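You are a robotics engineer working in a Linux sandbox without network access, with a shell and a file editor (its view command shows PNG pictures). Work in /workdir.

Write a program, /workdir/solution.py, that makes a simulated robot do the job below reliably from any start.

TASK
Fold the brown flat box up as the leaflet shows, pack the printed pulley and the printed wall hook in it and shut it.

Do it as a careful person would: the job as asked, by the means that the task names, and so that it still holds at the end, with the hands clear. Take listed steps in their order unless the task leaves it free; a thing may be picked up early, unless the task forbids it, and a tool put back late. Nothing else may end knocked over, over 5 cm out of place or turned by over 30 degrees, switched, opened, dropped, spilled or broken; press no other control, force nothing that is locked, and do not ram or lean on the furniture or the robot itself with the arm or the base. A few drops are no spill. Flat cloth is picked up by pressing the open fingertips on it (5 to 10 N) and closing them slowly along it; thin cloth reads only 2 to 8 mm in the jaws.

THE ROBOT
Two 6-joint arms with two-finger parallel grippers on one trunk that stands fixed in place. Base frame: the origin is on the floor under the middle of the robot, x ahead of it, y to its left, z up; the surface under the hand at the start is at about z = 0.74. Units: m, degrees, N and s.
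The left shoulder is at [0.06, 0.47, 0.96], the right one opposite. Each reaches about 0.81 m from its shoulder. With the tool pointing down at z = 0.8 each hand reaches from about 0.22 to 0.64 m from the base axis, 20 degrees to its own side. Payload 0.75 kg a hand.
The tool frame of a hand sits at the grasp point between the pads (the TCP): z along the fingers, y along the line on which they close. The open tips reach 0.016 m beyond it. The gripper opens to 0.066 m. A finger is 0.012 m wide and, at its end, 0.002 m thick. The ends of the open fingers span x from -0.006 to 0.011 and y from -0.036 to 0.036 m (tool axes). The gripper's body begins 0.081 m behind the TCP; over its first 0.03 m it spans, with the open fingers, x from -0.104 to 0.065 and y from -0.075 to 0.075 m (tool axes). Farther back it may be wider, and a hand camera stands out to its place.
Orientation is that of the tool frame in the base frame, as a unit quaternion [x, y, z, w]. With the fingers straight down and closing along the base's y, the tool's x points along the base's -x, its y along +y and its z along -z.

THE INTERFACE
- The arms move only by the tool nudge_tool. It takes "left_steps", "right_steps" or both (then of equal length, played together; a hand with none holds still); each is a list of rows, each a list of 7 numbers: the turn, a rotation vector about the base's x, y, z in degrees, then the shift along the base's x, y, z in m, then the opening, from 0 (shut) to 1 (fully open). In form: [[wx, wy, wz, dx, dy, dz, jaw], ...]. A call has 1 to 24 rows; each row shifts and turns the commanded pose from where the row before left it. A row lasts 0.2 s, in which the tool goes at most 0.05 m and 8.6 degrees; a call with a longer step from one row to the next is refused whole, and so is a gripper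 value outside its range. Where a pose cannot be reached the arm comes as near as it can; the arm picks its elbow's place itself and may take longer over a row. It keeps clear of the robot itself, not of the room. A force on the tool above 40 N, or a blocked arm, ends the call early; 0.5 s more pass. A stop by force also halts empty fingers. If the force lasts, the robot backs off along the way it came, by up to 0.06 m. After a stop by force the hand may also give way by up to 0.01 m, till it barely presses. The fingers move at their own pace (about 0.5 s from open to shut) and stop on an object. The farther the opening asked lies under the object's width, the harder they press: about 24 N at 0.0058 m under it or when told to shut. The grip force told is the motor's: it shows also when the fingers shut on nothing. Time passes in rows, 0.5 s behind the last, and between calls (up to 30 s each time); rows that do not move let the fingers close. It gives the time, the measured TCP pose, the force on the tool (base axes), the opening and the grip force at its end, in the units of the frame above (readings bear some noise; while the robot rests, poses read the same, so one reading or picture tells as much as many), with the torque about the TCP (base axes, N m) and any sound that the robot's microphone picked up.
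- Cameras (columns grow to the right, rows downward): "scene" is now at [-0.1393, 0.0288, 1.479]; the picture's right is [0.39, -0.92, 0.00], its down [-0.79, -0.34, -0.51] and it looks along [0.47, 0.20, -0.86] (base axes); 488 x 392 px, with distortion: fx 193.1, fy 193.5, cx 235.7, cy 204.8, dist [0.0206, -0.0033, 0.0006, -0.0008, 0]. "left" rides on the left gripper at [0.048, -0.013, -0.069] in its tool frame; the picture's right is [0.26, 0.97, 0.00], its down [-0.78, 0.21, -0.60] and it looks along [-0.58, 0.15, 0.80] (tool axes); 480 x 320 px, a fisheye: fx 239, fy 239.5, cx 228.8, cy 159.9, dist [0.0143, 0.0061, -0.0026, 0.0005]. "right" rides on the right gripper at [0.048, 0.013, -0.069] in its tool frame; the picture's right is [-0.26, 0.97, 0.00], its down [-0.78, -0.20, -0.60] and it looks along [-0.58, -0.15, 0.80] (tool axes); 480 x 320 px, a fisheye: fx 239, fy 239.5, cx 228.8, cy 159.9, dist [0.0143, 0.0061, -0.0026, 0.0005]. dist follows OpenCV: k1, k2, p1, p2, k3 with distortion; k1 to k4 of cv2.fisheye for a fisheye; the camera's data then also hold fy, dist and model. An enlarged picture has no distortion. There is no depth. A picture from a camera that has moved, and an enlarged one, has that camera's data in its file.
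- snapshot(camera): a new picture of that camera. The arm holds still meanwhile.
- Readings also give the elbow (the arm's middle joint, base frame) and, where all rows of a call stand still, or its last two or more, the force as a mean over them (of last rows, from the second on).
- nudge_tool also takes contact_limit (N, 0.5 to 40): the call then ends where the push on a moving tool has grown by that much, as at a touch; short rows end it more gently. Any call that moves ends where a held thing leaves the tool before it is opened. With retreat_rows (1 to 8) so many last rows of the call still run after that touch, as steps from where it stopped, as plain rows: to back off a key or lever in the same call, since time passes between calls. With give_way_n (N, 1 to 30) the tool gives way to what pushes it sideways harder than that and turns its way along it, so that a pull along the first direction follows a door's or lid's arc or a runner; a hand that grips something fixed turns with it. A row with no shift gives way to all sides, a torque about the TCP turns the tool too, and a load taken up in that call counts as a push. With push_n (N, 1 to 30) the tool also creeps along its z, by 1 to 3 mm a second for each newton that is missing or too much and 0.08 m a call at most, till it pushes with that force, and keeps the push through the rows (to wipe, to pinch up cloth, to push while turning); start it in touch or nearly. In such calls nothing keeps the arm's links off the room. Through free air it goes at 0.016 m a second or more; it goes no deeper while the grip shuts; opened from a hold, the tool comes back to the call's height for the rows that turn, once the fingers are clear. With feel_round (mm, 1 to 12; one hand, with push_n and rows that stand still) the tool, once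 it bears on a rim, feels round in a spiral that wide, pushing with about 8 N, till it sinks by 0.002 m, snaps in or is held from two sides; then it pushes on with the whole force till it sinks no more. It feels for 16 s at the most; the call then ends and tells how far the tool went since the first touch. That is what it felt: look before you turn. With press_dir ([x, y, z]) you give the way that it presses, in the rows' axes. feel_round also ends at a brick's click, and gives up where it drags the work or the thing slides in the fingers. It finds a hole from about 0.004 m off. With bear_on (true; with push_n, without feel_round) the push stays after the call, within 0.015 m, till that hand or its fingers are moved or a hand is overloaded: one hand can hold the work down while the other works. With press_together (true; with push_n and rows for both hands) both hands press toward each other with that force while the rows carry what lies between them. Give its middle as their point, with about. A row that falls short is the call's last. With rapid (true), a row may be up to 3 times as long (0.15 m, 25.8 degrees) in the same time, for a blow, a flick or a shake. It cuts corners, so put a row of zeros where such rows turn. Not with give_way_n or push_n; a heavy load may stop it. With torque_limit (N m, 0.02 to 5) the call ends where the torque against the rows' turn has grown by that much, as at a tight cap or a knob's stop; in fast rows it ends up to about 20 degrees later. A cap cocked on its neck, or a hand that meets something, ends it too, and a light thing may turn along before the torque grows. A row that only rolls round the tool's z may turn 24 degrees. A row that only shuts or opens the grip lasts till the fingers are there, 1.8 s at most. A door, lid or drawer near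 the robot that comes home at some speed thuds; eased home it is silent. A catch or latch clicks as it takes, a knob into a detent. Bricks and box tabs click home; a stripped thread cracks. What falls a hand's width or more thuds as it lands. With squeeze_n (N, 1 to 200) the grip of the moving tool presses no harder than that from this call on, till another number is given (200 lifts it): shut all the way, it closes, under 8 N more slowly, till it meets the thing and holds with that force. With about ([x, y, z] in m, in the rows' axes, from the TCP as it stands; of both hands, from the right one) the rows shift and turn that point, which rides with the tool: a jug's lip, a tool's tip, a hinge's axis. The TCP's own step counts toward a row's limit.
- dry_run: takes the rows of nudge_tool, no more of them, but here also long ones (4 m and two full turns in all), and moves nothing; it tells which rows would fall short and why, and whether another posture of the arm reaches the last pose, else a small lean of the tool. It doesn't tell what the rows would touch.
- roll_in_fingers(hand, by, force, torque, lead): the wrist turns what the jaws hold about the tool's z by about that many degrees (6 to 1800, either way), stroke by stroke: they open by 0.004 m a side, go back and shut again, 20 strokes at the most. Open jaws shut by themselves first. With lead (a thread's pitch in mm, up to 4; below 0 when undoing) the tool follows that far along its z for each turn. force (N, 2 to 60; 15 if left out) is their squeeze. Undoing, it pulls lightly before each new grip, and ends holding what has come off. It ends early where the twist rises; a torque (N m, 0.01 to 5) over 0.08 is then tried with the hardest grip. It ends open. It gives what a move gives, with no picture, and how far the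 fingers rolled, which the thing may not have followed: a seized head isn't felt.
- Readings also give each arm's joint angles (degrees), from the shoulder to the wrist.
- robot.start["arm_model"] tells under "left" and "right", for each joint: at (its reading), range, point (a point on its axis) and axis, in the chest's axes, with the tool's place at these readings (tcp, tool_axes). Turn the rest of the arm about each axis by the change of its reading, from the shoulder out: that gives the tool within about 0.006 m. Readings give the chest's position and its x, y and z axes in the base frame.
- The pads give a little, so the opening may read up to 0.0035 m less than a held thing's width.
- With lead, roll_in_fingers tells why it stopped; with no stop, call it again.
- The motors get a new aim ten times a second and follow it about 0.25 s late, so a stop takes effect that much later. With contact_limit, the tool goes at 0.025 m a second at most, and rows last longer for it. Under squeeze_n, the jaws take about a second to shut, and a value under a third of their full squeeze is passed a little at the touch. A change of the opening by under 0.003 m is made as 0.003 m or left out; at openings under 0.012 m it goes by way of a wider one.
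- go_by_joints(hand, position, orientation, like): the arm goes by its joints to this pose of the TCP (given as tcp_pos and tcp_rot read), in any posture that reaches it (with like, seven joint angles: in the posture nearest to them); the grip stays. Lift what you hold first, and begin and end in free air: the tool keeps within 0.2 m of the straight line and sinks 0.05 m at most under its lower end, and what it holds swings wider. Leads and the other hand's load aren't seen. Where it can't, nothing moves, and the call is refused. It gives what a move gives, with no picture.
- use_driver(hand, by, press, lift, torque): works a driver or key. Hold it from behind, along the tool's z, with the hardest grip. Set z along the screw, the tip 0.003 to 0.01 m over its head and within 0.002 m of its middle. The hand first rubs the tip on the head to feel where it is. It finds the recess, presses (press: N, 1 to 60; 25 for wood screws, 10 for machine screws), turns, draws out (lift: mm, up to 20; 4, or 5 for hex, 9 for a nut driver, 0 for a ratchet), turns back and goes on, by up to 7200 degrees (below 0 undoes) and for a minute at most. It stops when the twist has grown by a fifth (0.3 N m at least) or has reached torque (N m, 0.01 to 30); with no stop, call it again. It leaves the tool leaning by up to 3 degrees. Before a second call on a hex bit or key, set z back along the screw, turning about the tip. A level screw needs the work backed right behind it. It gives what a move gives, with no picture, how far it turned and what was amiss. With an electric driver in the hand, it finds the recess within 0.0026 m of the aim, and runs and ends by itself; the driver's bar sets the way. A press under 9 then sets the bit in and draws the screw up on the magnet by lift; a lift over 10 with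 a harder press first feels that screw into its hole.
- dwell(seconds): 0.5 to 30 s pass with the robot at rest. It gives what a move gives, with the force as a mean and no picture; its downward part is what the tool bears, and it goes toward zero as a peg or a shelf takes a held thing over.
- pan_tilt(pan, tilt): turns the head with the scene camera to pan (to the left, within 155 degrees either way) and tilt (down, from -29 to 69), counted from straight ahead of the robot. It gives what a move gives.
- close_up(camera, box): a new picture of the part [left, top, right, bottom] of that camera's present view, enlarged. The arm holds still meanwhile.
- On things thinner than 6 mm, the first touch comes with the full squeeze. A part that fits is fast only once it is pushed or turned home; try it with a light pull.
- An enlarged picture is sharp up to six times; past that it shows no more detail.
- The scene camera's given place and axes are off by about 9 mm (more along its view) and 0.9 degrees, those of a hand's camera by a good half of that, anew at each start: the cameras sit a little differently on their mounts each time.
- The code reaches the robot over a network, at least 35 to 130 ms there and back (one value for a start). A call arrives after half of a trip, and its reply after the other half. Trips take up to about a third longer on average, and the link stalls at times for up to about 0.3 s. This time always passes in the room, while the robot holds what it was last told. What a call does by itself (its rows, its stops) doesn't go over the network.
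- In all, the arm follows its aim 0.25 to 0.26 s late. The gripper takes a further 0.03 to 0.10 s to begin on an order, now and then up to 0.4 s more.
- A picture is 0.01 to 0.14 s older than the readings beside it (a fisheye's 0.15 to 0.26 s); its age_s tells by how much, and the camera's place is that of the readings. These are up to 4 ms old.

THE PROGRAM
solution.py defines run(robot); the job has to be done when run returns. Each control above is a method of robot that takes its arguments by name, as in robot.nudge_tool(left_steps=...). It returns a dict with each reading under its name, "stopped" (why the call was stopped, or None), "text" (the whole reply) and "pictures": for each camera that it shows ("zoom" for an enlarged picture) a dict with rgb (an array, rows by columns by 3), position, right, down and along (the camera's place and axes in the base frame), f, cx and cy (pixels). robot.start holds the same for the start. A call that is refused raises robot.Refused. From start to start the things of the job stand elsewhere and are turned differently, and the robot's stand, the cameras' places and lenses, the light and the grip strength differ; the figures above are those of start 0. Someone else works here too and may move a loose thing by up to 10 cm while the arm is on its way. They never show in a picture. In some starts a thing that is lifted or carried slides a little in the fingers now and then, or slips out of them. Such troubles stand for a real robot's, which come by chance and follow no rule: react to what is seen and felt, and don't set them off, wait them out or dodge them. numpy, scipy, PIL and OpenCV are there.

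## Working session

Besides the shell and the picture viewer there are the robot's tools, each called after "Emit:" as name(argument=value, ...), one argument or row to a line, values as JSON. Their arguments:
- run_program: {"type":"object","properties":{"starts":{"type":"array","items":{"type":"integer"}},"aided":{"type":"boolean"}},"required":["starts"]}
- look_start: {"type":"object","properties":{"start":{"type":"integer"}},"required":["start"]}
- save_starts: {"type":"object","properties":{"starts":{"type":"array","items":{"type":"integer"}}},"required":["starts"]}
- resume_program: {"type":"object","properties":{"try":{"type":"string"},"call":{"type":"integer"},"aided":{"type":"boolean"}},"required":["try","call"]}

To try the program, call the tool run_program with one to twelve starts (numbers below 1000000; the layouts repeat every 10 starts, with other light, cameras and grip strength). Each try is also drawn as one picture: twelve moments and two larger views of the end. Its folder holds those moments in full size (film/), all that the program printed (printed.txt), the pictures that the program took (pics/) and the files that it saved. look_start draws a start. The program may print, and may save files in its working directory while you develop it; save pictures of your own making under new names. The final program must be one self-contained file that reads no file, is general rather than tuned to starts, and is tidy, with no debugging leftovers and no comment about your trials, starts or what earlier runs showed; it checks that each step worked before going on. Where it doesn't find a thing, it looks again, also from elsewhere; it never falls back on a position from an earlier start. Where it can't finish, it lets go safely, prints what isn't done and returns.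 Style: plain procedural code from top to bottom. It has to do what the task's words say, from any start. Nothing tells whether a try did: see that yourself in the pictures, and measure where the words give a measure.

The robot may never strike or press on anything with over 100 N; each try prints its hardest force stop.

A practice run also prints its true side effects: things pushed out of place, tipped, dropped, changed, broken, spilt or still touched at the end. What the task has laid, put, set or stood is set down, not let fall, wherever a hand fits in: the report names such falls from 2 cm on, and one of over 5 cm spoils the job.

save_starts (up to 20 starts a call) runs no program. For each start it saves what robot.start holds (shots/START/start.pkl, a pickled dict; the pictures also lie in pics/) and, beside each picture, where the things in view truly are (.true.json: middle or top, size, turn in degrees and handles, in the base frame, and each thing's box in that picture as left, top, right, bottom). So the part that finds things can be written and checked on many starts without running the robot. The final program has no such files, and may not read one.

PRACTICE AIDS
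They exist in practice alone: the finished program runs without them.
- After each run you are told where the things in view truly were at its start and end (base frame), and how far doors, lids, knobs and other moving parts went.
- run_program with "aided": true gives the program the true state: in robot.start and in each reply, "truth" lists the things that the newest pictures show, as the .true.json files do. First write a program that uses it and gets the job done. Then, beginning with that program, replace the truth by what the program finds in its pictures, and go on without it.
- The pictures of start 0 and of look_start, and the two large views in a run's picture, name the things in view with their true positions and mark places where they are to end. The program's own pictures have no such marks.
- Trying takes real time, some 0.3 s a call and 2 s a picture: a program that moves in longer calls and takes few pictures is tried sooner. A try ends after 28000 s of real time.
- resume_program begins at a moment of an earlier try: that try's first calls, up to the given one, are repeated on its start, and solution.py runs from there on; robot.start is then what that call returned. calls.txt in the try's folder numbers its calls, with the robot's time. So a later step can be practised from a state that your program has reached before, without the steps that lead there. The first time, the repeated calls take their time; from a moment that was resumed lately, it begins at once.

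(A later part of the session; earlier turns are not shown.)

```bash
cd /workdir; cat src/c_model.py src/d_see.py
```

```text
# ---------------------------------------------------------------- the box as hinged panels
# Box frame: origin under the middle of the bottom, X toward the far side wall, Y toward the front wall, Z up.

def blank_panels():
    """name: (parent, a point of the crease, its axis, outline), all in the flat blank."""
    def mirrored(half):
        return half + [(-x, y) for x, y in half[::-1]]

    panels = {
        'bottom': (None, None, None, mirrored([(.0815, -.0767), (.0815, .0767)])),
        'front': ('bottom', (0, .0767), (1, 0), mirrored([(.082, .0767), (.082, .125)])),
        'top': ('front', (0, .125), (1, 0), mirrored([(.0785, .125), (.0785, .1316)])),
        'inner': ('top', (0, .1316), (1, 0),
                  mirrored([(.0785, .1316), (.0757, .178), (.062, .178), (.060, .181), (.029, .181), (.027, .178)])),
        'back': ('bottom', (0, -.0767), (-1, 0), mirrored([(.0805, -.1247), (.0805, -.0767)])),
        'lid': ('back', (0, -.1247), (-1, 0), mirrored([(.077, -.2676), (.077, -.1247)])),
        'flap': ('lid', (0, -.2676), (-1, 0), mirrored([(.060, -.308), (.0715, -.2676)]))}
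    side = [(.0815, -.0735), (.129, -.0735), (.129, .0735), (.0815, .0735)]
    front_ear = [(.084, .0735), (.127, .0735), (.127, .1135), (.117, .1333), (.084, .1333)]
    back_ear = [(.084, -.129), (.117, -.129), (.127, -.109), (.127, -.0735), (.084, -.0735)]
    wing = [(.077, -.2615), (.116, -.246), (.116, -.1755), (.109, -.161), (.101, -.149), (.092, -.139),
            (.084, -.1335), (.077, -.1315)]
    for where, s in (('far', 1), ('near', -1)):
        for name, parent, point, axis, outline in (
                ('side', 'bottom', (s * .0815, 0), (0, -s), side),
                ('front ear', where + ' side', (0, .0735), (1, 0), front_ear),
                ('back ear', where + ' side', (0, -.0735), (-1, 0), back_ear),
                ('wing', 'lid', (s * .077, 0), (0, -s), wing)):
            panels[where + ' ' + name] = (parent, point, axis, [(s * x, y) for x, y in outline][::s])
    return panels


PANELS = blank_panels()
THICK = 0.003


def cut_edges(step=0.005):
    """Points (x, y, outward nx, ny) along each panel's share of the blank's outline."""
    outlines = {name: np.array(panel[3], 'float32') for name, panel in PANELS.items()}
    edges = {}
    for name, outline in outlines.items():
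        points = []
        for a, b in zip(outline, np.roll(outline, -1, 0)):
            along = unit(b - a)
            out = np.array([along[1], -along[0]])
            n = int(np.linalg.norm(b - a) / step)
            for i in range(n):
                p = a + (b - a) * (i + 0.5) / n
                beyond = tuple(float(v) for v in 1000 * (p + 0.005 * out))
                if all(cv2.pointPolygonTest(1000 * o, beyond, False) < 0 for o in outlines.values()):
                    points.append([*p, *out])
        edges[name] = np.array(points).reshape(-1, 4)
    return edges


CUT_EDGES = cut_edges()


def panel_frames(folds):
    """For each panel the turn and shift that take it from the flat blank to where these folds put it."""
    frames = {'bottom': (np.eye(3), np.zeros(3))}
    for name, (parent, point, axis, _) in PANELS.items():
        if parent:
            R = turn(np.array([*axis, 0.0]) * folds.get(name, 0))
            c = np.array([*point, THICK / 2])
            A, a = frames[parent]
            frames[name] = (A @ R, A @ (c - R @ c) + a)
    return frames


def from_box(points, pose=None):
    x, y, yaw = S['box'] if pose is None else pose
    return np.asarray(points, float) @ rz(yaw).T + [x, y, TABLE]


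def to_box(points):
    x, y, yaw = S['box']
    return (np.asarray(points, float) - [x, y, TABLE]) @ rz(yaw)


def box_tool(azimuth, tilt, roll=0.0):
    return tool(S['box'][2] + azimuth, tilt, roll)


# ---------------------------------------------------------------- cameras

def camera_axes(pic):
    return np.column_stack([pic['right'], pic['down'], pic['along']])


def placed(pic, position, axes):
    return dict(pic, position=position, right=axes[:, 0], down=axes[:, 1], along=axes[:, 2])


def nudged(pic, x):
    """The picture with its camera shifted by x[:3] (mm) and turned by x[3:] (degrees)."""
    return placed(pic, pic['position'] + np.asarray(x[:3]) / 1000, turn(x[3:]) @ camera_axes(pic))


def on_hand(pic, zero, mount):
    """A hand camera's picture, placed by the joints' zeros and the mount's error."""
    hand, (p0, R0) = pic['hand'], pic['read']
    p, R = forward(hand, inverse(hand, p0, R0) + zero)
    return placed(pic, p + R @ (R0.T @ (pic['told'][0] - p0) + mount[:3] / 1000), R @ turn(mount[3:]) @ R0.T @ pic['told'][1])


def corrected(pic):
    if 'hand' in pic:
        return on_hand(pic, S['zero'][pic['hand']], S['mount'][pic['hand']])
    return nudged(placed(pic, *pic['told']), S['mount']['scene'])


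def take(camera, box=None):
    """A picture, or an enlarged part of one, with its camera where the calibration puts it."""
    if box is None:
        pic = note(S['robot'].snapshot(camera=camera))['pictures'][camera]
    else:
        pic = note(S['robot'].close_up(camera=camera, box=[int(round(v)) for v in box]))['pictures']['zoom']
    pic = dict(pic, told=(np.array(pic['position']), camera_axes(pic)))
    if camera in HANDS:
        pic.update(hand=camera, read=read_pose(camera))
    return corrected(pic)


def close_look(centre, half):
    """The scene camera's enlarged view of what lies within about `half` of a point."""
    scene = corrected(S['scene'])
    u, v = project(scene, centre)[0]
    k = half * scene['f'] / ((centre - scene['position']) @ scene['along'])
    height, width = scene['rgb'].shape[:2]
    wide = k * width / height
    u, v = np.clip(u, wide, width - wide), np.clip(v, k, height - k)
    return take('scene', [u - wide, v - k, u + wide, v + k])


def project(pic, points):
    x, y, z = ((np.atleast_2d(points) - pic['position']) @ camera_axes(pic)).T
    k = pic.get('dist')
    if pic.get('model') == 'fisheye':
        r = np.hypot(x, y) + 1e-12
        t = np.arctan2(r, z)
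        s = t * (1 + k[0] * t ** 2 + k[1] * t ** 4 + k[2] * t ** 6 + k[3] * t ** 8) / r
        a, b = x * s, y * s
    else:
        z = np.maximum(z, 1e-4)
        a, b = x / z, y / z
        if k is not None:
            r2 = a * a + b * b
            s = 1 + k[0] * r2 + k[1] * r2 ** 2 + k[4] * r2 ** 3
            a, b = (a * s + 2 * k[2] * a * b + k[3] * (r2 + 2 * a * a),
                    b * s + k[2] * (r2 + 2 * b * b) + 2 * k[3] * a * b)
    return np.column_stack([pic['cx'] + pic['f'] * a, pic['cy'] + pic.get('fy', pic['f']) * b])


def sample(image, uv):
    uv = np.clip(uv, -1e4, 1e4).astype('float32')
    return cv2.remap(image, uv[..., 0], uv[..., 1], cv2.INTER_LINEAR, borderValue=(np.nan,) * 4)


def top_view(pic, xs, ys, z):
    """The picture's colours on a level grid (rows along x, columns along y)."""
    X, Y = np.meshgrid(xs, ys, indexing='ij')
    uv = project(pic, np.column_stack([X.ravel(), Y.ravel(), np.full(X.size, z)]))
    return sample(pic['rgb'].astype('float32'), uv.reshape(*X.shape, 2))


def brownness(pic):
    if 'brown' not in pic:
        rgb = cv2.GaussianBlur(pic['rgb'].astype('float32'), (0, 0), 0.8)
        brown = rgb[..., 0] - rgb[..., 2]
        if 'hand' in pic:
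            dark = (rgb.sum(2) < 0.3 * np.percentile(rgb.sum(2), 80)).astype('uint8')
            dark = cv2.dilate(cv2.morphologyEx(dark, cv2.MORPH_OPEN, np.ones((7, 7))), np.ones((5, 5)))
            brown[dark > 0] = np.nan
        pic['brown'] = brown
    return pic['brown']


def flat_outline(names):
    """Points on the upper cut edges of these flat panels, and points just outside them (box frame)."""
    e = np.vstack([CUT_EDGES[n] for n in names])
    points = np.column_stack([e[:, :2], np.full(len(e), THICK)])
    return points, np.column_stack([e[:, 2:], np.zeros(len(e))])


def find_outline(pic, points, outward, reach):
    """Where the card's colour ends, within `reach` pixels across each outline point: pixels, normals, found."""
    brown = brownness(pic)
    uv = project(pic, points)
    along = project(pic, points + 0.001 * np.cross(UP, outward)) - uv
    normal = np.column_stack([along[:, 1], -along[:, 0]])
    normal /= np.linalg.norm(normal, axis=1)[:, None] + 1e-9
    normal *= np.sign(((project(pic, points + 0.001 * outward) - uv) * normal).sum(1))[:, None]
    s = np.arange(-reach - 2, reach + 2.01, 0.5)
    profile = sample(brown, uv[:, None] + s[None, :, None] * normal[:, None])
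    fall, s = np.nan_to_num(profile[:, :-6] - profile[:, 6:]), s[3:-3]
    i = np.clip((fall * (1 - 0.3 * np.abs(s) / reach)).argmax(1), 1, len(s) - 2)
    a, b, c = (fall[np.arange(len(uv)), i + d] for d in (-1, 0, 1))
    offset = s[i] + 0.5 * np.clip(0.5 * (a - c) / np.minimum(a - 2 * b + c, -1e-6), -1, 1)
    found = (b > 0.25 * (np.nanpercentile(brown, 90) - np.nanpercentile(brown, 10))) & (b >= a) & (b >= c)
    return uv + offset[:, None] * normal, normal, found


def outline_errors(pic, points, match):
    pixels, normal, found = match
    return ((project(pic, points[found]) - pixels[found]) * normal[found]).sum(1)


def fit_flat(pics, names, pose, reaches):
    """The box's pose that lays these flat panels' outline on the pictures, and how many points agree."""
    points, outward = flat_outline(names)
    scale = np.array([0.001, 0.001, 0.3])
    pose = np.array(pose, float)
    for reach in reaches:
        matches = [find_outline(pic, from_box(points, pose), outward @ rz(pose[2]).T, reach) for pic in pics]

        def errors(x):
            world = from_box(points, pose + x * scale)
            return np.concatenate([outline_errors(pic, world, m) for pic, m in zip(pics, matches)] + [0.05 * x])

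        fit = least_squares(errors, np.zeros(3), loss='cauchy', f_scale=max(reach / 5, 0.7))
        pose += fit.x * scale
    return pose, int((np.abs(fit.fun[:-3]) < 1.5).sum())


def search_blank(scene):
    """The flat blank's rough pose: where its shape best covers brown and is ringed by something else."""
    cell = 0.005
    xs, ys = np.arange(-0.1, 1.05, cell), np.arange(-0.85, 0.85, cell)
    r, g, b = np.nan_to_num(top_view(scene, xs, ys, TABLE)).transpose(2, 0, 1)
    warmth = (r - b) / (r + g + b + 30)
    low, high = np.percentile(warmth[70:150, 100:240], [20, 92])
    card = (np.clip((warmth - low) / (high - low), 0, 1) * (g < r) * (g > b)).astype('float32')
    best = (-1, None)
    for yaw in range(-180, 180, 4):
        shape = np.zeros((141, 141), 'uint8')
        for panel in PANELS.values():
            corners = np.array(panel[3]) @ rz(yaw)[:2, :2].T / cell + 70
            cv2.fillPoly(shape, [np.round(corners[:, ::-1]).astype('int32')], 1)
        ring = cv2.dilate(shape, np.ones((7, 7))) - shape
        score = cv2.matchTemplate(card, (shape / shape.sum() - ring / ring.sum()).astype('float32'), cv2.TM_CCORR)
        i, j = np.unravel_index(score.argmax(), score.shape)
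        if score[i, j] > best[0]:
            best = (score[i, j], (xs[i + 70], ys[j + 70], yaw))
    return best


def locate_blank():
    for pan, tilt in ((None, None), (-15, 55), (15, 45)):
        if pan is not None:
            note(S['robot'].pan_tilt(pan=pan, tilt=tilt))
        S['scene'] = take('scene')
        score, pose = search_blank(S['scene'])
        if score > 0.3:
            pic = close_look(from_box([0, -0.06, 0], pose), 0.24)
            S['box'], agree = fit_flat([pic], PANELS, pose, (14, 8, 4))
            if agree > 100:
                return pic
    raise Failed('the flat box was not found')


def fit_camera(pic, points, outward, reaches):
    """The outline's pixels in a picture whose camera may stand well off its told place."""
    x = np.zeros(6)
    for reach in reaches:
        match = find_outline(nudged(pic, x), points, outward, reach)
        x = least_squares(lambda x: np.r_[outline_errors(nudged(pic, x), points, match), x / [15, 15, 15, 4, 4, 4] * reach / 6],
                          x, loss='cauchy', f_scale=max(reach / 5, 0.5)).x
    pixels, normal, found = match
    found[found] = np.abs(outline_errors(nudged(pic, x), points, match)) < 0.8
    return pixels, normal, found


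def calibration_views(hand):
    """Joint angles from which a hand's camera sees the blank, with the wrist turned in different ways."""
    side = 1 if hand == 'left' else -1
    centre = from_box([0, -0.05, 0])
    views = []
    for roll, tilt, lean, height in ((0, 35, 0, 0.23), (-60, 25, 30, 0.17), (-110, 30, -10, 0.21), (-40, 10, -40, 0.15),
                                     (30, 40, -35, 0.14), (100, 30, 15, 0.20), (70, 15, 45, 0.15), (0, 45, 35, 0.17)):
        bearing = heading(centre - SHOULDER[hand])
        R = tool(bearing + side * lean, tilt, side * roll)
        sight = R @ unit([-0.4, 0, 0.9])
        p = centre + sight * (height + 0.07) / min(sight[2], -0.75) - R @ [0.048, 0, -0.069]
        p[2] = TABLE + height
        p[0] = np.clip(p[0], 0.30 + 0.1 * R[0, 2], 0.52)
        for _ in range(40):
            q = joints_for(hand, p, R)
            if q[1] < 60 and q[2] > 35:
                break
            p[:2] -= 0.01 * unit((p - SHOULDER[hand])[:2])
        if joint_margin(q) > 5:
            views.append(q)
    return views


def fingertip_pixels(pics):
    """The corners of the two open fingertips in a hand's pictures: the tops of what stays dark in all of them."""
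    grey = np.median([pic['rgb'].mean(2) for pic in pics], axis=0).astype('float32')
    grey = cv2.resize(grey, None, fx=4, fy=4, interpolation=cv2.INTER_CUBIC)
    dark = cv2.morphologyEx((grey < 0.6 * np.median(grey[:400])).astype('uint8'), cv2.MORPH_OPEN, np.ones((3, 3)))
    _, labels = cv2.connectedComponents(dark)
    pixels = []
    for s, middle in zip((-1, 1), project(pics[0], finger_points(pics[0], [0.005, 0.042, -0.01]))):
        v, u = np.nonzero(labels == labels[int(4 * middle[1]), int(4 * middle[0])])
        top = np.argmin(v + 0.5 * s * u)
        pixels.append([(u[top] + 0.5) / 4 - 0.5, (v[top] + 0.5) / 4 - 0.5])
    return np.array(pixels)


def finger_points(pic, point):
    """A point of one open finger and its twin on the other, where they were when the picture was taken."""
    p, R = forward(pic['hand'], inverse(pic['hand'], *pic['read']) + S['zero'][pic['hand']])
    return p + (np.array([[1, -1, 1], [1, 1, 1]]) * point) @ R.T


def adjust_cameras(shots, tips):
    """Fit joint zeros, camera mounts and the blank's pose to the outlines and fingertips that the pictures show."""
    points, _ = flat_outline(PANELS)
    pose = S['box'].copy()
    spread = np.r_[np.tile([0.8, 0.8, 0.8, 2.5, 2.5, 4, 4, 4, 4, 0.4, 0.4, 0.4], 2), 7, 7, 9, 0.7, 0.7, 0.7]

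    def unpack(x):
        for i, hand in enumerate(HANDS):
            S['zero'][hand], S['mount'][hand] = x[12 * i:12 * i + 6], x[12 * i + 6:12 * i + 12]
        S['mount']['scene'] = x[24:30]
        S['box'] = pose + x[30:] * [0.001, 0.001, 0.3]

    def errors(x):
        unpack(x)
        return np.concatenate([outline_errors(corrected(pic), from_box(points), match)[::2] / 1.5 for pic, match in shots]
                              + [(project(corrected(pic), finger_points(pic, TIP_CORNER)) - pixels).ravel() / 0.8 for pic, pixels in tips]
                              + [x[:30] / spread, x[30:] / 30])

    start = np.r_[S['zero']['left'], S['mount']['left'], S['zero']['right'], S['mount']['right'], S['mount']['scene'], 0, 0, 0]
    unpack(least_squares(errors, start, loss='soft_l1', x_scale='jac', max_nfev=25).x)
    return [np.sqrt(np.mean(outline_errors(corrected(pic), from_box(points), match) ** 2)) for pic, match in shots]


def calibrate():
    """Use the flat blank as a target to find the joints' zeros and where the three cameras really sit."""
    points, outward = flat_outline(PANELS)
    for _ in range(4):
        before = locate_blank()
        pose = S['box'].copy()
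        pics = [before]
        for hand in HANDS:
            for q in calibration_views(hand):
                swing({hand: q}, OPENING, rest=3)
                pics.append(take(hand))
            swing({hand: park_joints(hand)})
        pics.append(locate_blank())
        if np.all(np.abs(S['box'] - pose) < [0.002, 0.002, 0.5]):
            break
    else:
        raise Failed('the flat box did not lie still')
    seen = [[pic for pic in pics if pic.get('hand') == hand] for hand in HANDS]
    tips = [(own[0], fingertip_pixels(own)) for own in seen]
    for reaches in ((40, 25, 14, 7, 3), (8, 4, 2)):
        shots = [(pic, fit_camera(corrected(pic), from_box(points), outward @ rz(S['box'][2]).T,
                                  reaches if 'hand' in pic else (6, 3))) for pic in pics]
        shots = [shot for shot in shots if shot[1][2].sum() > 50]
        errors = adjust_cameras(shots, tips)
    S['dbg'] = (pics, tips, errors)
    for hand in HANDS:
        hold_joints(hand, S['aim'][hand])
    for hand in HANDS:
        if sum(e < 2 and shot[0].get('hand') == hand for e, shot in zip(errors, shots)) < 4:
            raise Failed('the %s hand camera could not be calibrated' % hand)


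def begin(robot):
    S.clear()
    S.update(robot=robot, reading=robot.start, aim={}, goal={}, way={}, command={}, opening=dict.fromkeys(HANDS, OPENING), folds={},
             zero={hand: np.zeros(6) for hand in HANDS}, mount={camera: np.zeros(6) for camera in (*HANDS, 'scene')})
    for hand in HANDS:
        S['way'][hand] = np.array([0, 0.3, 0, 0, 0, 0])
        S['command'][hand] = command_for(hand, read_joints(hand), S['way'][hand])
        hold_joints(hand, read_joints(hand))
    swing({hand: park_joints(hand) for hand in HANDS})
    note(robot.pan_tilt(pan=0, tilt=52))
```

```bash
cd /workdir; cat src/d_see2.py src/e_fold.py
```

```text
# ---------------------------------------------------------------- seeing the half-folded box and the parts

def warmth(rgb):
    return (rgb[..., 0] - rgb[..., 2]) / (rgb.sum(-1) + 30)


def silhouette(pic, pose, folds):
    mask = np.zeros(pic['rgb'].shape[:2], 'uint8')
    for name, (A, a) in panel_frames(folds).items():
        corners = np.array([(x, y, z) for x, y in PANELS[name][3] for z in (0, THICK)])
        uv = np.clip(project(pic, from_box(corners @ A.T + a, pose)), -2000, 2000)
        cv2.fillConvexPoly(mask, cv2.convexHull(np.round(16 * uv).astype('int32')), 1, shift=4)
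    return mask


def learn_colours(pic):
    """How warm the card and the table around it look in this light, and how bright the card is."""
    rgb, card = pic['rgb'].astype('float32'), silhouette(pic, S['box'], S['folds'])
    around = cv2.dilate(card, np.ones((31, 31))) > card
    S['colours'] = np.percentile(warmth(rgb)[around], 35), np.median(warmth(rgb)[card > 0]), np.median(rgb[card > 0].sum(1))


def card_votes(pic):
    """+1 where the picture shows card, -1 where it shows something else, 0 where it is too dark to tell."""
    table, card, bright = S['colours']
    rgb = cv2.GaussianBlur(pic['rgb'].astype('float32'), (0, 0), 0.8)
    votes = np.clip(4 * ((warmth(rgb) - table) / (card - table) - 0.55), -1, 1)
    votes[rgb[..., 1] < 0.9 * rgb[..., 2]] = 0
    dark = cv2.morphologyEx(((rgb.sum(2) < 0.55 * bright) & (votes < 0)).astype('uint8'), cv2.MORPH_OPEN, np.ones((3, 3)))
    votes[(dark > 0) | (rgb.sum(2) < 0.25 * bright)] = 0
    return votes


def match_box(pic, pose, folds, free=(), steps=(8, 4, 2, 1, 0.5)):
    """The pose and the free folds whose silhouette covers the card best, and the share of its rim that agrees."""
    votes = card_votes(pic)
    scale = np.array([0.001, 0.001, 0.4] + [1.0] * len(free))

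    def shape(x):
        return silhouette(pic, x[:3], {**folds, **dict(zip(free, x[3:]))})

    def score(x):
        return cv2.sumElems(votes * shape(x))[0]

    x = np.r_[pose, [folds.get(name, 0) for name in free]]
    best = score(x)
    for step in steps:
        improved = True
        while improved:
            improved = False
            for move in step * np.vstack([np.diag(scale), -np.diag(scale)]):
                tried = score(x + move)
                while tried > best:
                    x, best, improved = x + move, tried, True
                    tried = score(x + move)
    mask = shape(x)
    inner, outer = mask > cv2.erode(mask, np.ones((17, 17))), cv2.dilate(mask, np.ones((17, 17))) > mask
    return x[:3], dict(zip(free, x[3:])), (votes[inner].mean() - votes[outer].mean()) / 2


# name: the outline, the place to grip it and the width there. The hook is gripped across its x.
PARTS = {'pulley': (0.025 * np.array([rz(a)[0, :2] for a in range(0, 360, 15)]), (0, 0), 0.05),
         'wall hook': (np.array([(-36, -18), (36, -18), (36, 18), (7, 18), (7, 11), (29, 11), (29, -3), (21, -11), (-36, -11)]) / 1000,
                       (-0.014, -0.0145), 0.007)}
PART_HEIGHT = 0.019


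def part_colour(name, rgb):
    r, g, b = np.nan_to_num(rgb).transpose(2, 0, 1)
    if name == 'pulley':
        return (np.minimum(g, b) - r > 0.08 * (r + g + b) + 4) & (b > 0.78 * g) & (g > 0.8 * b)
    return (np.minimum(r, b) - g > 0.05 * (r + g + b) + 3) & (b > 0.6 * r) & (r > 0.6 * b)


def fit_part(name, pic, near, reach):
    """A part's place, turn and side up within `reach` of a point, and how well its shape fits there."""
    cell, size = 0.001, 60
    xs, ys = (c + np.arange(-reach - size * cell, reach + size * cell, cell) for c in near[:2])
    seen = part_colour(name, top_view(pic, xs, ys, TABLE)).astype('float32')
    seen = cv2.morphologyEx(seen, cv2.MORPH_CLOSE, np.ones((5, 5)))
    above = pic['position'] - [*near[:2], TABLE]
    best = dict(fit=0.0)
    for yaw, mirror in [(0, 1)] if name == 'pulley' else [(yaw, mirror) for yaw in range(0, 360, 4) for mirror in (1, -1)]:
        outline, shape = (PARTS[name][0] * [1, mirror]) @ rz(yaw)[:2, :2].T, np.zeros((2 * size + 1, 2 * size + 1), 'uint8')
        for z in np.linspace(0, PART_HEIGHT, 6):
            corners = (above[:2] + (outline - above[:2]) * above[2] / (above[2] - z)) / cell + size
            cv2.fillPoly(shape, [np.round(16 * corners[:, ::-1]).astype('int32')], 1, shift=4)
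        shared = cv2.matchTemplate(seen, shape.astype('float32'), cv2.TM_CCORR)
        i, j = np.unravel_index(shared.argmax(), shared.shape)
        fit = shared[i, j] / (shape.sum() + seen[i:i + 2 * size + 1, j:j + 2 * size + 1].sum() - shared[i, j])
        if fit > best['fit']:
            best = dict(fit=fit, place=np.array([xs[i + size], ys[j + size], TABLE]), yaw=yaw, mirror=mirror)
    return best


def find_part(name):
    """Look over the table for a patch of the part's colour and size, then look at that closely."""
    cell = 0.003
    xs, ys = np.arange(0.24, 0.80, cell), np.arange(-0.42, 0.42, cell)
    for pic in (lambda: close_look(np.array([0.52, 0, TABLE]), 0.3), lambda: take('scene')):
        seen = part_colour(name, top_view(pic(), xs, ys, TABLE + PART_HEIGHT / 2)).astype('uint8')
        _, _, stats, middles = cv2.connectedComponentsWithStats(seen)
        areas = stats[1:, 4] * cell ** 2
        for k in [k for k in np.argsort(np.abs(areas - 0.0024)) if 0.0002 < areas[k] < 0.0045][:3]:
            near = np.array([xs[0] + cell * middles[k + 1, 1], ys[0] + cell * middles[k + 1, 0], TABLE])
            part = fit_part(name, close_look(near, 0.09), near, 0.03)
            if part['fit'] > 0.35:
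                return part
    return None
# ---------------------------------------------------------------- holding, shifting and folding

P = {'ears': lambda e: ((0, -e * 0.042), 90 * e, 32, 180, 0.012), 'front': ((0, -0.034), 90, 32, 180, 0.012), 'eartilt': 22}
SIDE = {'left': 1, 'right': -1}
OTHER = {'left': 'right', 'right': 'left'}
END = np.array([0.0025, 0.0, 0.016])
HEEL = np.array([0.0085, 0.0, 0.016])


def wait(seconds):
    note(S['robot'].dwell(seconds=seconds))


def box_vector(v):
    return rz(S['box'][2]) @ np.asarray(v, float)


def leaned(R, outward, degrees):
    """The tool leant so that its body hangs out along a direction of the box."""
    return turn(degrees * np.cross(UP, box_vector(outward))) @ R


def pad(R, outward, opening, point=END):
    """The tip of the finger that stands farther out along a direction of the box."""
    return point + [0, np.sign(R[:, 1] @ box_vector(outward)) * opening / 2, 0]


def fly(hand, p, R, point=END, opening=None, height=0.11):
    """Rise, cross over at a safe height and come down to a place."""
    now = S['goal'][hand][0] + S['goal'][hand][1] @ END
    if now[2] < TABLE + height:
        line(hand, [way(np.r_[now[:2], TABLE + height], speed=0.025)], END)
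    swing({hand: joints_for(hand, np.r_[p[:2], max(p[2], TABLE + height)], R, point)}, opening, rest=0)
    line(hand, [way(p, speed=0.025)], point)


def stand_back(*hands):
    for hand in hands:
        now = S['goal'][hand][0] + S['goal'][hand][1] @ END
        if now[2] < TABLE + 0.11:
            line(hand, [way(np.r_[now[:2], TABLE + 0.11], speed=0.025)], END)
    swing({hand: inverse(hand, np.array([0.38, 0.27 * SIDE[hand] - 0.07, 0.98]), tool(-60 * SIDE[hand], 10)) for hand in hands}, OPENING)


def heel(R):
    """The middle between the fingertips' lowest corners."""
    return np.array([0.0085 if R[2, 0] < 0 else -0.003, 0.0, 0.016])


def hold(hand, place, azimuth, tilt, roll=0, opening=OPENING, force=6):
    """Hold the card down with the fingertips."""
    point = heel(box_tool(azimuth, tilt, roll))
    fly(hand, from_box([*place, 0.02]), box_tool(azimuth, tilt, roll), point, opening)
    line(hand, [way(from_box([*place, THICK])), way(push=-force * UP)], point, rest=1)


def let_go(hand):
    point = heel(S['goal'][hand][1])
    p = tip_at(hand, point)
    line(hand, [way(p, speed=0.008), way(p + 0.02 * UP)], point)


def together(ways, point):
    """Both hands go through their waypoints in step."""
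    tracks = {hand: line_track(hand, ways[hand], point) for hand in ways}
    n = max(len(track) for track in tracks.values())
    for hand, track in tracks.items():
        table = np.array([[*S['aim'][hand], S['opening'][hand]]] + [[*q, opening] for q, opening in track])
        steps = np.column_stack([np.interp(np.linspace(0, 1, n + 1)[1:], np.linspace(0, 1, len(table)), column) for column in table.T])
        tracks[hand] = [(step[:6], step[6]) for step in steps]
    return play(tracks, rest=1)


def shift_box(pose):
    """Slide the box to a pose, with one hand on its bottom and one on its lid."""
    places = {'left': (0, 0.02), 'right': (0, -0.19)}
    tools = {}
    for hand, place in places.items():
        ends = [(from_box([*place, 0], at) - SHOULDER[hand])[:2] for at in (S['box'], pose)]
        tools[hand] = tool(heading(sum(ends)), np.clip(300 * (max(map(np.linalg.norm, ends)) - 0.55), 10, 38))
        fly(hand, from_box([*place, 0.02]), tools[hand], HEEL, 0.008)
    together({hand: [way(from_box([*place, THICK])), way(push=-4 * UP)] for hand, place in places.items()}, HEEL)
    S['box'] = np.array(pose, float)
    goals = {hand: from_box([*place, THICK]) for hand, place in places.items()}
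    together({hand: [way(goal, push=-4 * UP, speed=0.012)] for hand, goal in goals.items()}, HEEL)
    together({hand: [way(goal + (goal - tip_at(hand, HEEL)) * [1, 1, 0], push=-4 * UP)] for hand, goal in goals.items()}, HEEL)
    together({hand: [way(tip_at(hand, HEEL)), way(tip_at(hand, HEEL) + 0.02 * UP)] for hand in HANDS}, HEEL)
    stand_back(*HANDS)
    locate()


def pry(hand, edge, outward, azimuth, tilt=0, angle=24):
    """Raise a flat panel's cut edge: nip it against a fingertip that stands on the card, and roll over that tip."""
    edge, outward = np.array([*edge, 0.0]), np.array([*outward, 0.0])
    upright = box_tool(azimuth, tilt)
    point = HEEL if tilt else END

    def nip(inward, height, roll, opening, force):
        R = leaned(upright, -outward, roll)
        inner = from_box(edge - inward * outward + height * UP)
        return way(inner + R @ (point - pad(R, -outward, opening, point)), R, opening, -force * UP, 0.008)

    first = nip(0.060, 0.02, -3, OPENING, 0)
    fly(hand, first['p'], first['R'], point, OPENING)
    line(hand, [nip(0.060, 0.004, -3, OPENING, 0), nip(0.060, 0.004, -2.5, OPENING, 8)], point, rest=1)
    line(hand, [nip(0.054, 0.004, -2.5, 0.050, 8)], point, rest=3)
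    line(hand, [nip(0.054, 0.004, angle, 0.045, 8)], point, rest=1)
    held = S['reading'][hand + '_grasp_force'] > 3
    wait(4)
    line(hand, [nip(0.054, 0.004, angle, 0.045, 1), nip(0.056, 0.006, angle, OPENING, 0), nip(0.056, 0.04, angle, OPENING, 0)], point)
    return held


def sweep(hand, crease, outward, width, azimuth, tilt, lean, angle, name):
    """Get a fingertip under a raised edge, push the panel over to an angle and hold it there while the crease sets."""
    crease, outward = np.array([*crease, THICK / 2]), np.array([*outward, 0.0])
    R = leaned(box_tool(azimuth, tilt), outward, lean)
    tip = pad(R, outward, OPENING, HEEL)

    def arc(a, force, radius=width - 0.009):
        along, normal = (np.cos(np.radians(b)) * outward + np.sin(np.radians(b)) * UP for b in (a, a + 90))
        return way(from_box(crease + radius * along - 0.0015 * normal), push=force * box_vector(normal))

    outside = from_box(crease + (width + 0.008) * outward)
    fly(hand, outside + 0.015 * UP, R, tip, OPENING)
    line(hand, [way(outside, speed=0.006), arc(4, 0)], tip)
    line(hand, [arc(a, min(a / 25, 3)) for a in np.linspace(15, angle, 9)], tip, rest=1)
    wait(8)
    line(hand, [arc(a, 0) for a in np.linspace(angle - 15, 0.6 * angle - 20, 4)], tip)
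    S['folds'][name] = 0.6 * angle


def fold_side(s):
    where = 'far' if s > 0 else 'near'
    pry('right', (s * 0.129, -0.055), (s, 0), 90, angle=28)
    stand_back('right')
    locate()
    hold('left', (-s * 0.015, 0.05), -90, 30)
    sweep('right', (s * 0.0815, -0.045), (s, 0), 0.0475, 90, 22 if s < 0 else 28, 18 if s < 0 else 12, 135, where + ' side')
    let_go('left')
    stand_back(*HANDS)
    locate()


def fold_ear(hand, s):
    """Take an ear by its faces, turn it round its crease and hold it there while the crease sets."""
    e = SIDE[hand]

    def at(angle, height=0.031, opening=None):
        along = np.array([-s * np.sin(np.radians(angle)), e * np.cos(np.radians(angle)), 0])
        return way(from_box([s * 0.085, e * 0.0735, height] + 0.034 * along), box_tool(heading(-along), 0), opening, speed=0.012)

    first = at(0)
    fly(hand, first['p'], first['R'], END, 0.03)
    line(hand, [at(0, opening=0)], END, rest=2)
    most = 100
    while most < 128 and joint_margin(joints_for(hand, at(most)['p'], at(most)['R'], END)) > 3:
        most += 1
    line(hand, [at(a) for a in np.linspace(12, most, 12)], END)
    wait(8)
    rest = 0.6 * most
    line(hand, [at(a) for a in np.linspace(most - 12, rest, 4)] + [at(rest, opening=0.025), at(rest, 0.065)], END)
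    S['folds'][('far ' if s > 0 else 'near ') + ('front ear' if e > 0 else 'back ear')] = rest


def fold_ears(hand):
    e = SIDE[hand]
    hold(OTHER[hand], *P['ears'](e))
    for s in (-1, 1):
        fold_ear(hand, s)
    let_go(OTHER[hand])
    stand_back(*HANDS)
    locate()


def on_panel(name, point, folds):
    """Where a point of the flat blank gets to with these folds."""
    A, a = panel_frames(folds)[name]
    return from_box(A @ np.asarray(point, float) + a)


def on_inner_wall(along, wall, over):
    """A point of the inner wall's outer face and the way into the card there (box frame), for these two bends."""
    inner = max(min(over / 2, 10), over - 90)
    A, a = panel_frames({'front': wall, 'top': over - inner, 'inner': inner})['inner']
    return A @ [0.0, 0.1316 + along, 0] + a, A[:, 2]


def curl_front():
    """Raise the front wall by the inner wall's end, and bend the two creases at its top in."""
    def at(along, wall, over, force=0.0):
        p, normal = on_inner_wall(along, wall, over)
        return way(from_box(p), push=force * box_vector(normal), speed=0.006)

    R = leaned(box_tool(0, 0), (0, 1, 0), 35)
    tip = pad(R, (0, 1, 0), OPENING)
    fly('left', from_box([0, 0.187, 0.015]), R, tip, OPENING)
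    line('left', [way(from_box([0, 0.187, 0.0015]), speed=0.006), at(0.037, 1, 4)], tip)
    line('left', [at(0.036, *w) for w in ((10, 15, 0.3), (24, 22, 0.8), (38, 25, 1.3), (52, 25, 1.7), (66, 25, 2), (80, 25, 2),
                                          (92, 30, 3), (93, 45, 3.5), (93, 60, 3), (93, 70, 2))], tip)
    wait(6)
    line('left', [at(0.036, 80, 55), at(0.036, 65, 48), at(0.036, 50, 40), at(0.04, 35, 35)], tip)
    S['folds'].update(front=54, top=20, inner=18)


def lock_front():
    """The right hand draws both sides upright by the back ears; the left one rolls the inner wall down till its tabs click."""
    def span(wall, over, outside, height, inward, down):
        front, back = on_inner_wall(0.035, wall, over)[0], np.array([0, 0.0767 + outside, height])
        lean = np.degrees(np.arctan2(front[2] - back[2], back[1] - front[1]))
        return way(from_box((front + back) / 2), leaned(box_tool(0, 0), (0, 1, 0), lean), np.linalg.norm(front - back),
                   box_vector([0, -inward, -down]), 0.005)

    flank = np.array([0.0185, 0, -0.012])
    fly('right', from_box([0, -0.077, 0.07]), box_tool(90, 60), flank, OPENING)
    line('right', [way(from_box([0, -0.077, 0.049])), way(push=-5 * UP)], flank, rest=1)
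    line('right', [way(from_box([0, -0.075, 0.043]), opening=0.054, push=-8 * UP, speed=0.004)], flank, rest=1)
    first = span(42, 34, 0.092, 0.050, 0, 0)
    fly('left', first['p'], first['R'], END, first['opening'])
    line('left', [span(56, 40, 0.068, 0.054, 0.3, 0), span(70, 45, 0.044, 0.055, 0.8, 0)], END)
    line('right', [way(from_box([0, -0.074, 0.038]), opening=0.041, push=-9 * UP, speed=0.004)], flank, rest=1)
    line('left', [span(*w) for w in ((88, 52, 0.018, 0.048, 1.2, 1), (90, 70, 0.010, 0.037, 1, 2), (90, 92, 0.008, 0.031, 0.5, 3),
                                     (90, 110, 0.008, 0.028, 0, 3), (90, 125, 0.007, 0.025, 0, 3), (90, 140, 0.007, 0.022, 0, 2.5),
                                     (90, 155, 0.005, 0.019, 0, 2))], END)
    line('left', [way(from_box([0, 0.0725, 0.019]), box_tool(0, 0), 0.015, -2 * UP, 0.004)], END, rest=1)
    line('left', [way(from_box([0, 0.0735, 0.018]), None, 0, -3 * UP, 0.004)], END, rest=2)
    line('left', [way(push=-14 * UP)], END, rest=2)
    line('right', [way(opening=0.0445, push=-8 * UP, speed=0.004)], flank, rest=1)
    line('left', [way(push=-14 * UP)], END, rest=10)
    line('left', [way(opening=0.045, push=-3 * UP), way(from_box([0, 0.0735, 0.075]))], END)
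    swing({'left': joints_for('left', from_box([0, 0.0705, 0.07]), box_tool(-90, 0), END)}, 0.05)
    learn_command('left', 0.8)
    text = line('left', [way(from_box([0, 0.0705, 0.052]), speed=0.005), way(push=-18 * UP, speed=0.005)], END, rest=10)
    line('left', [way(from_box([0, 0.0705, 0.07]))], END)
    line('right', [way(opening=0.05, push=-3 * UP, speed=0.004)], flank)
    S['folds'].update(front=90, top=90, inner=90)
    S['folds'].update({side + ' ' + name: 90 for side in ('near', 'far') for name in ('side', 'front ear')})


def fold_front():
    pry('left', (0, 0.178), (0, 1), 0, angle=28)
    stand_back('left')
    locate()
    hold('right', *P['front'], force=8)
    curl_front()
    let_go('right')
    stand_back(*HANDS)
    locate()
    lock_front()
    let_go('right')
    stand_back(*HANDS)


def locate():
    pic = close_look(from_box([0, -0.06, 0]), 0.2)
    frames = panel_frames(S['folds'])
    flat = [name for name in PANELS if frames[name][0][2, 2] > 0.999]
    S['box'], agree = fit_flat([pic], flat, S['box'], (14, 8, 4))
    return agree
```

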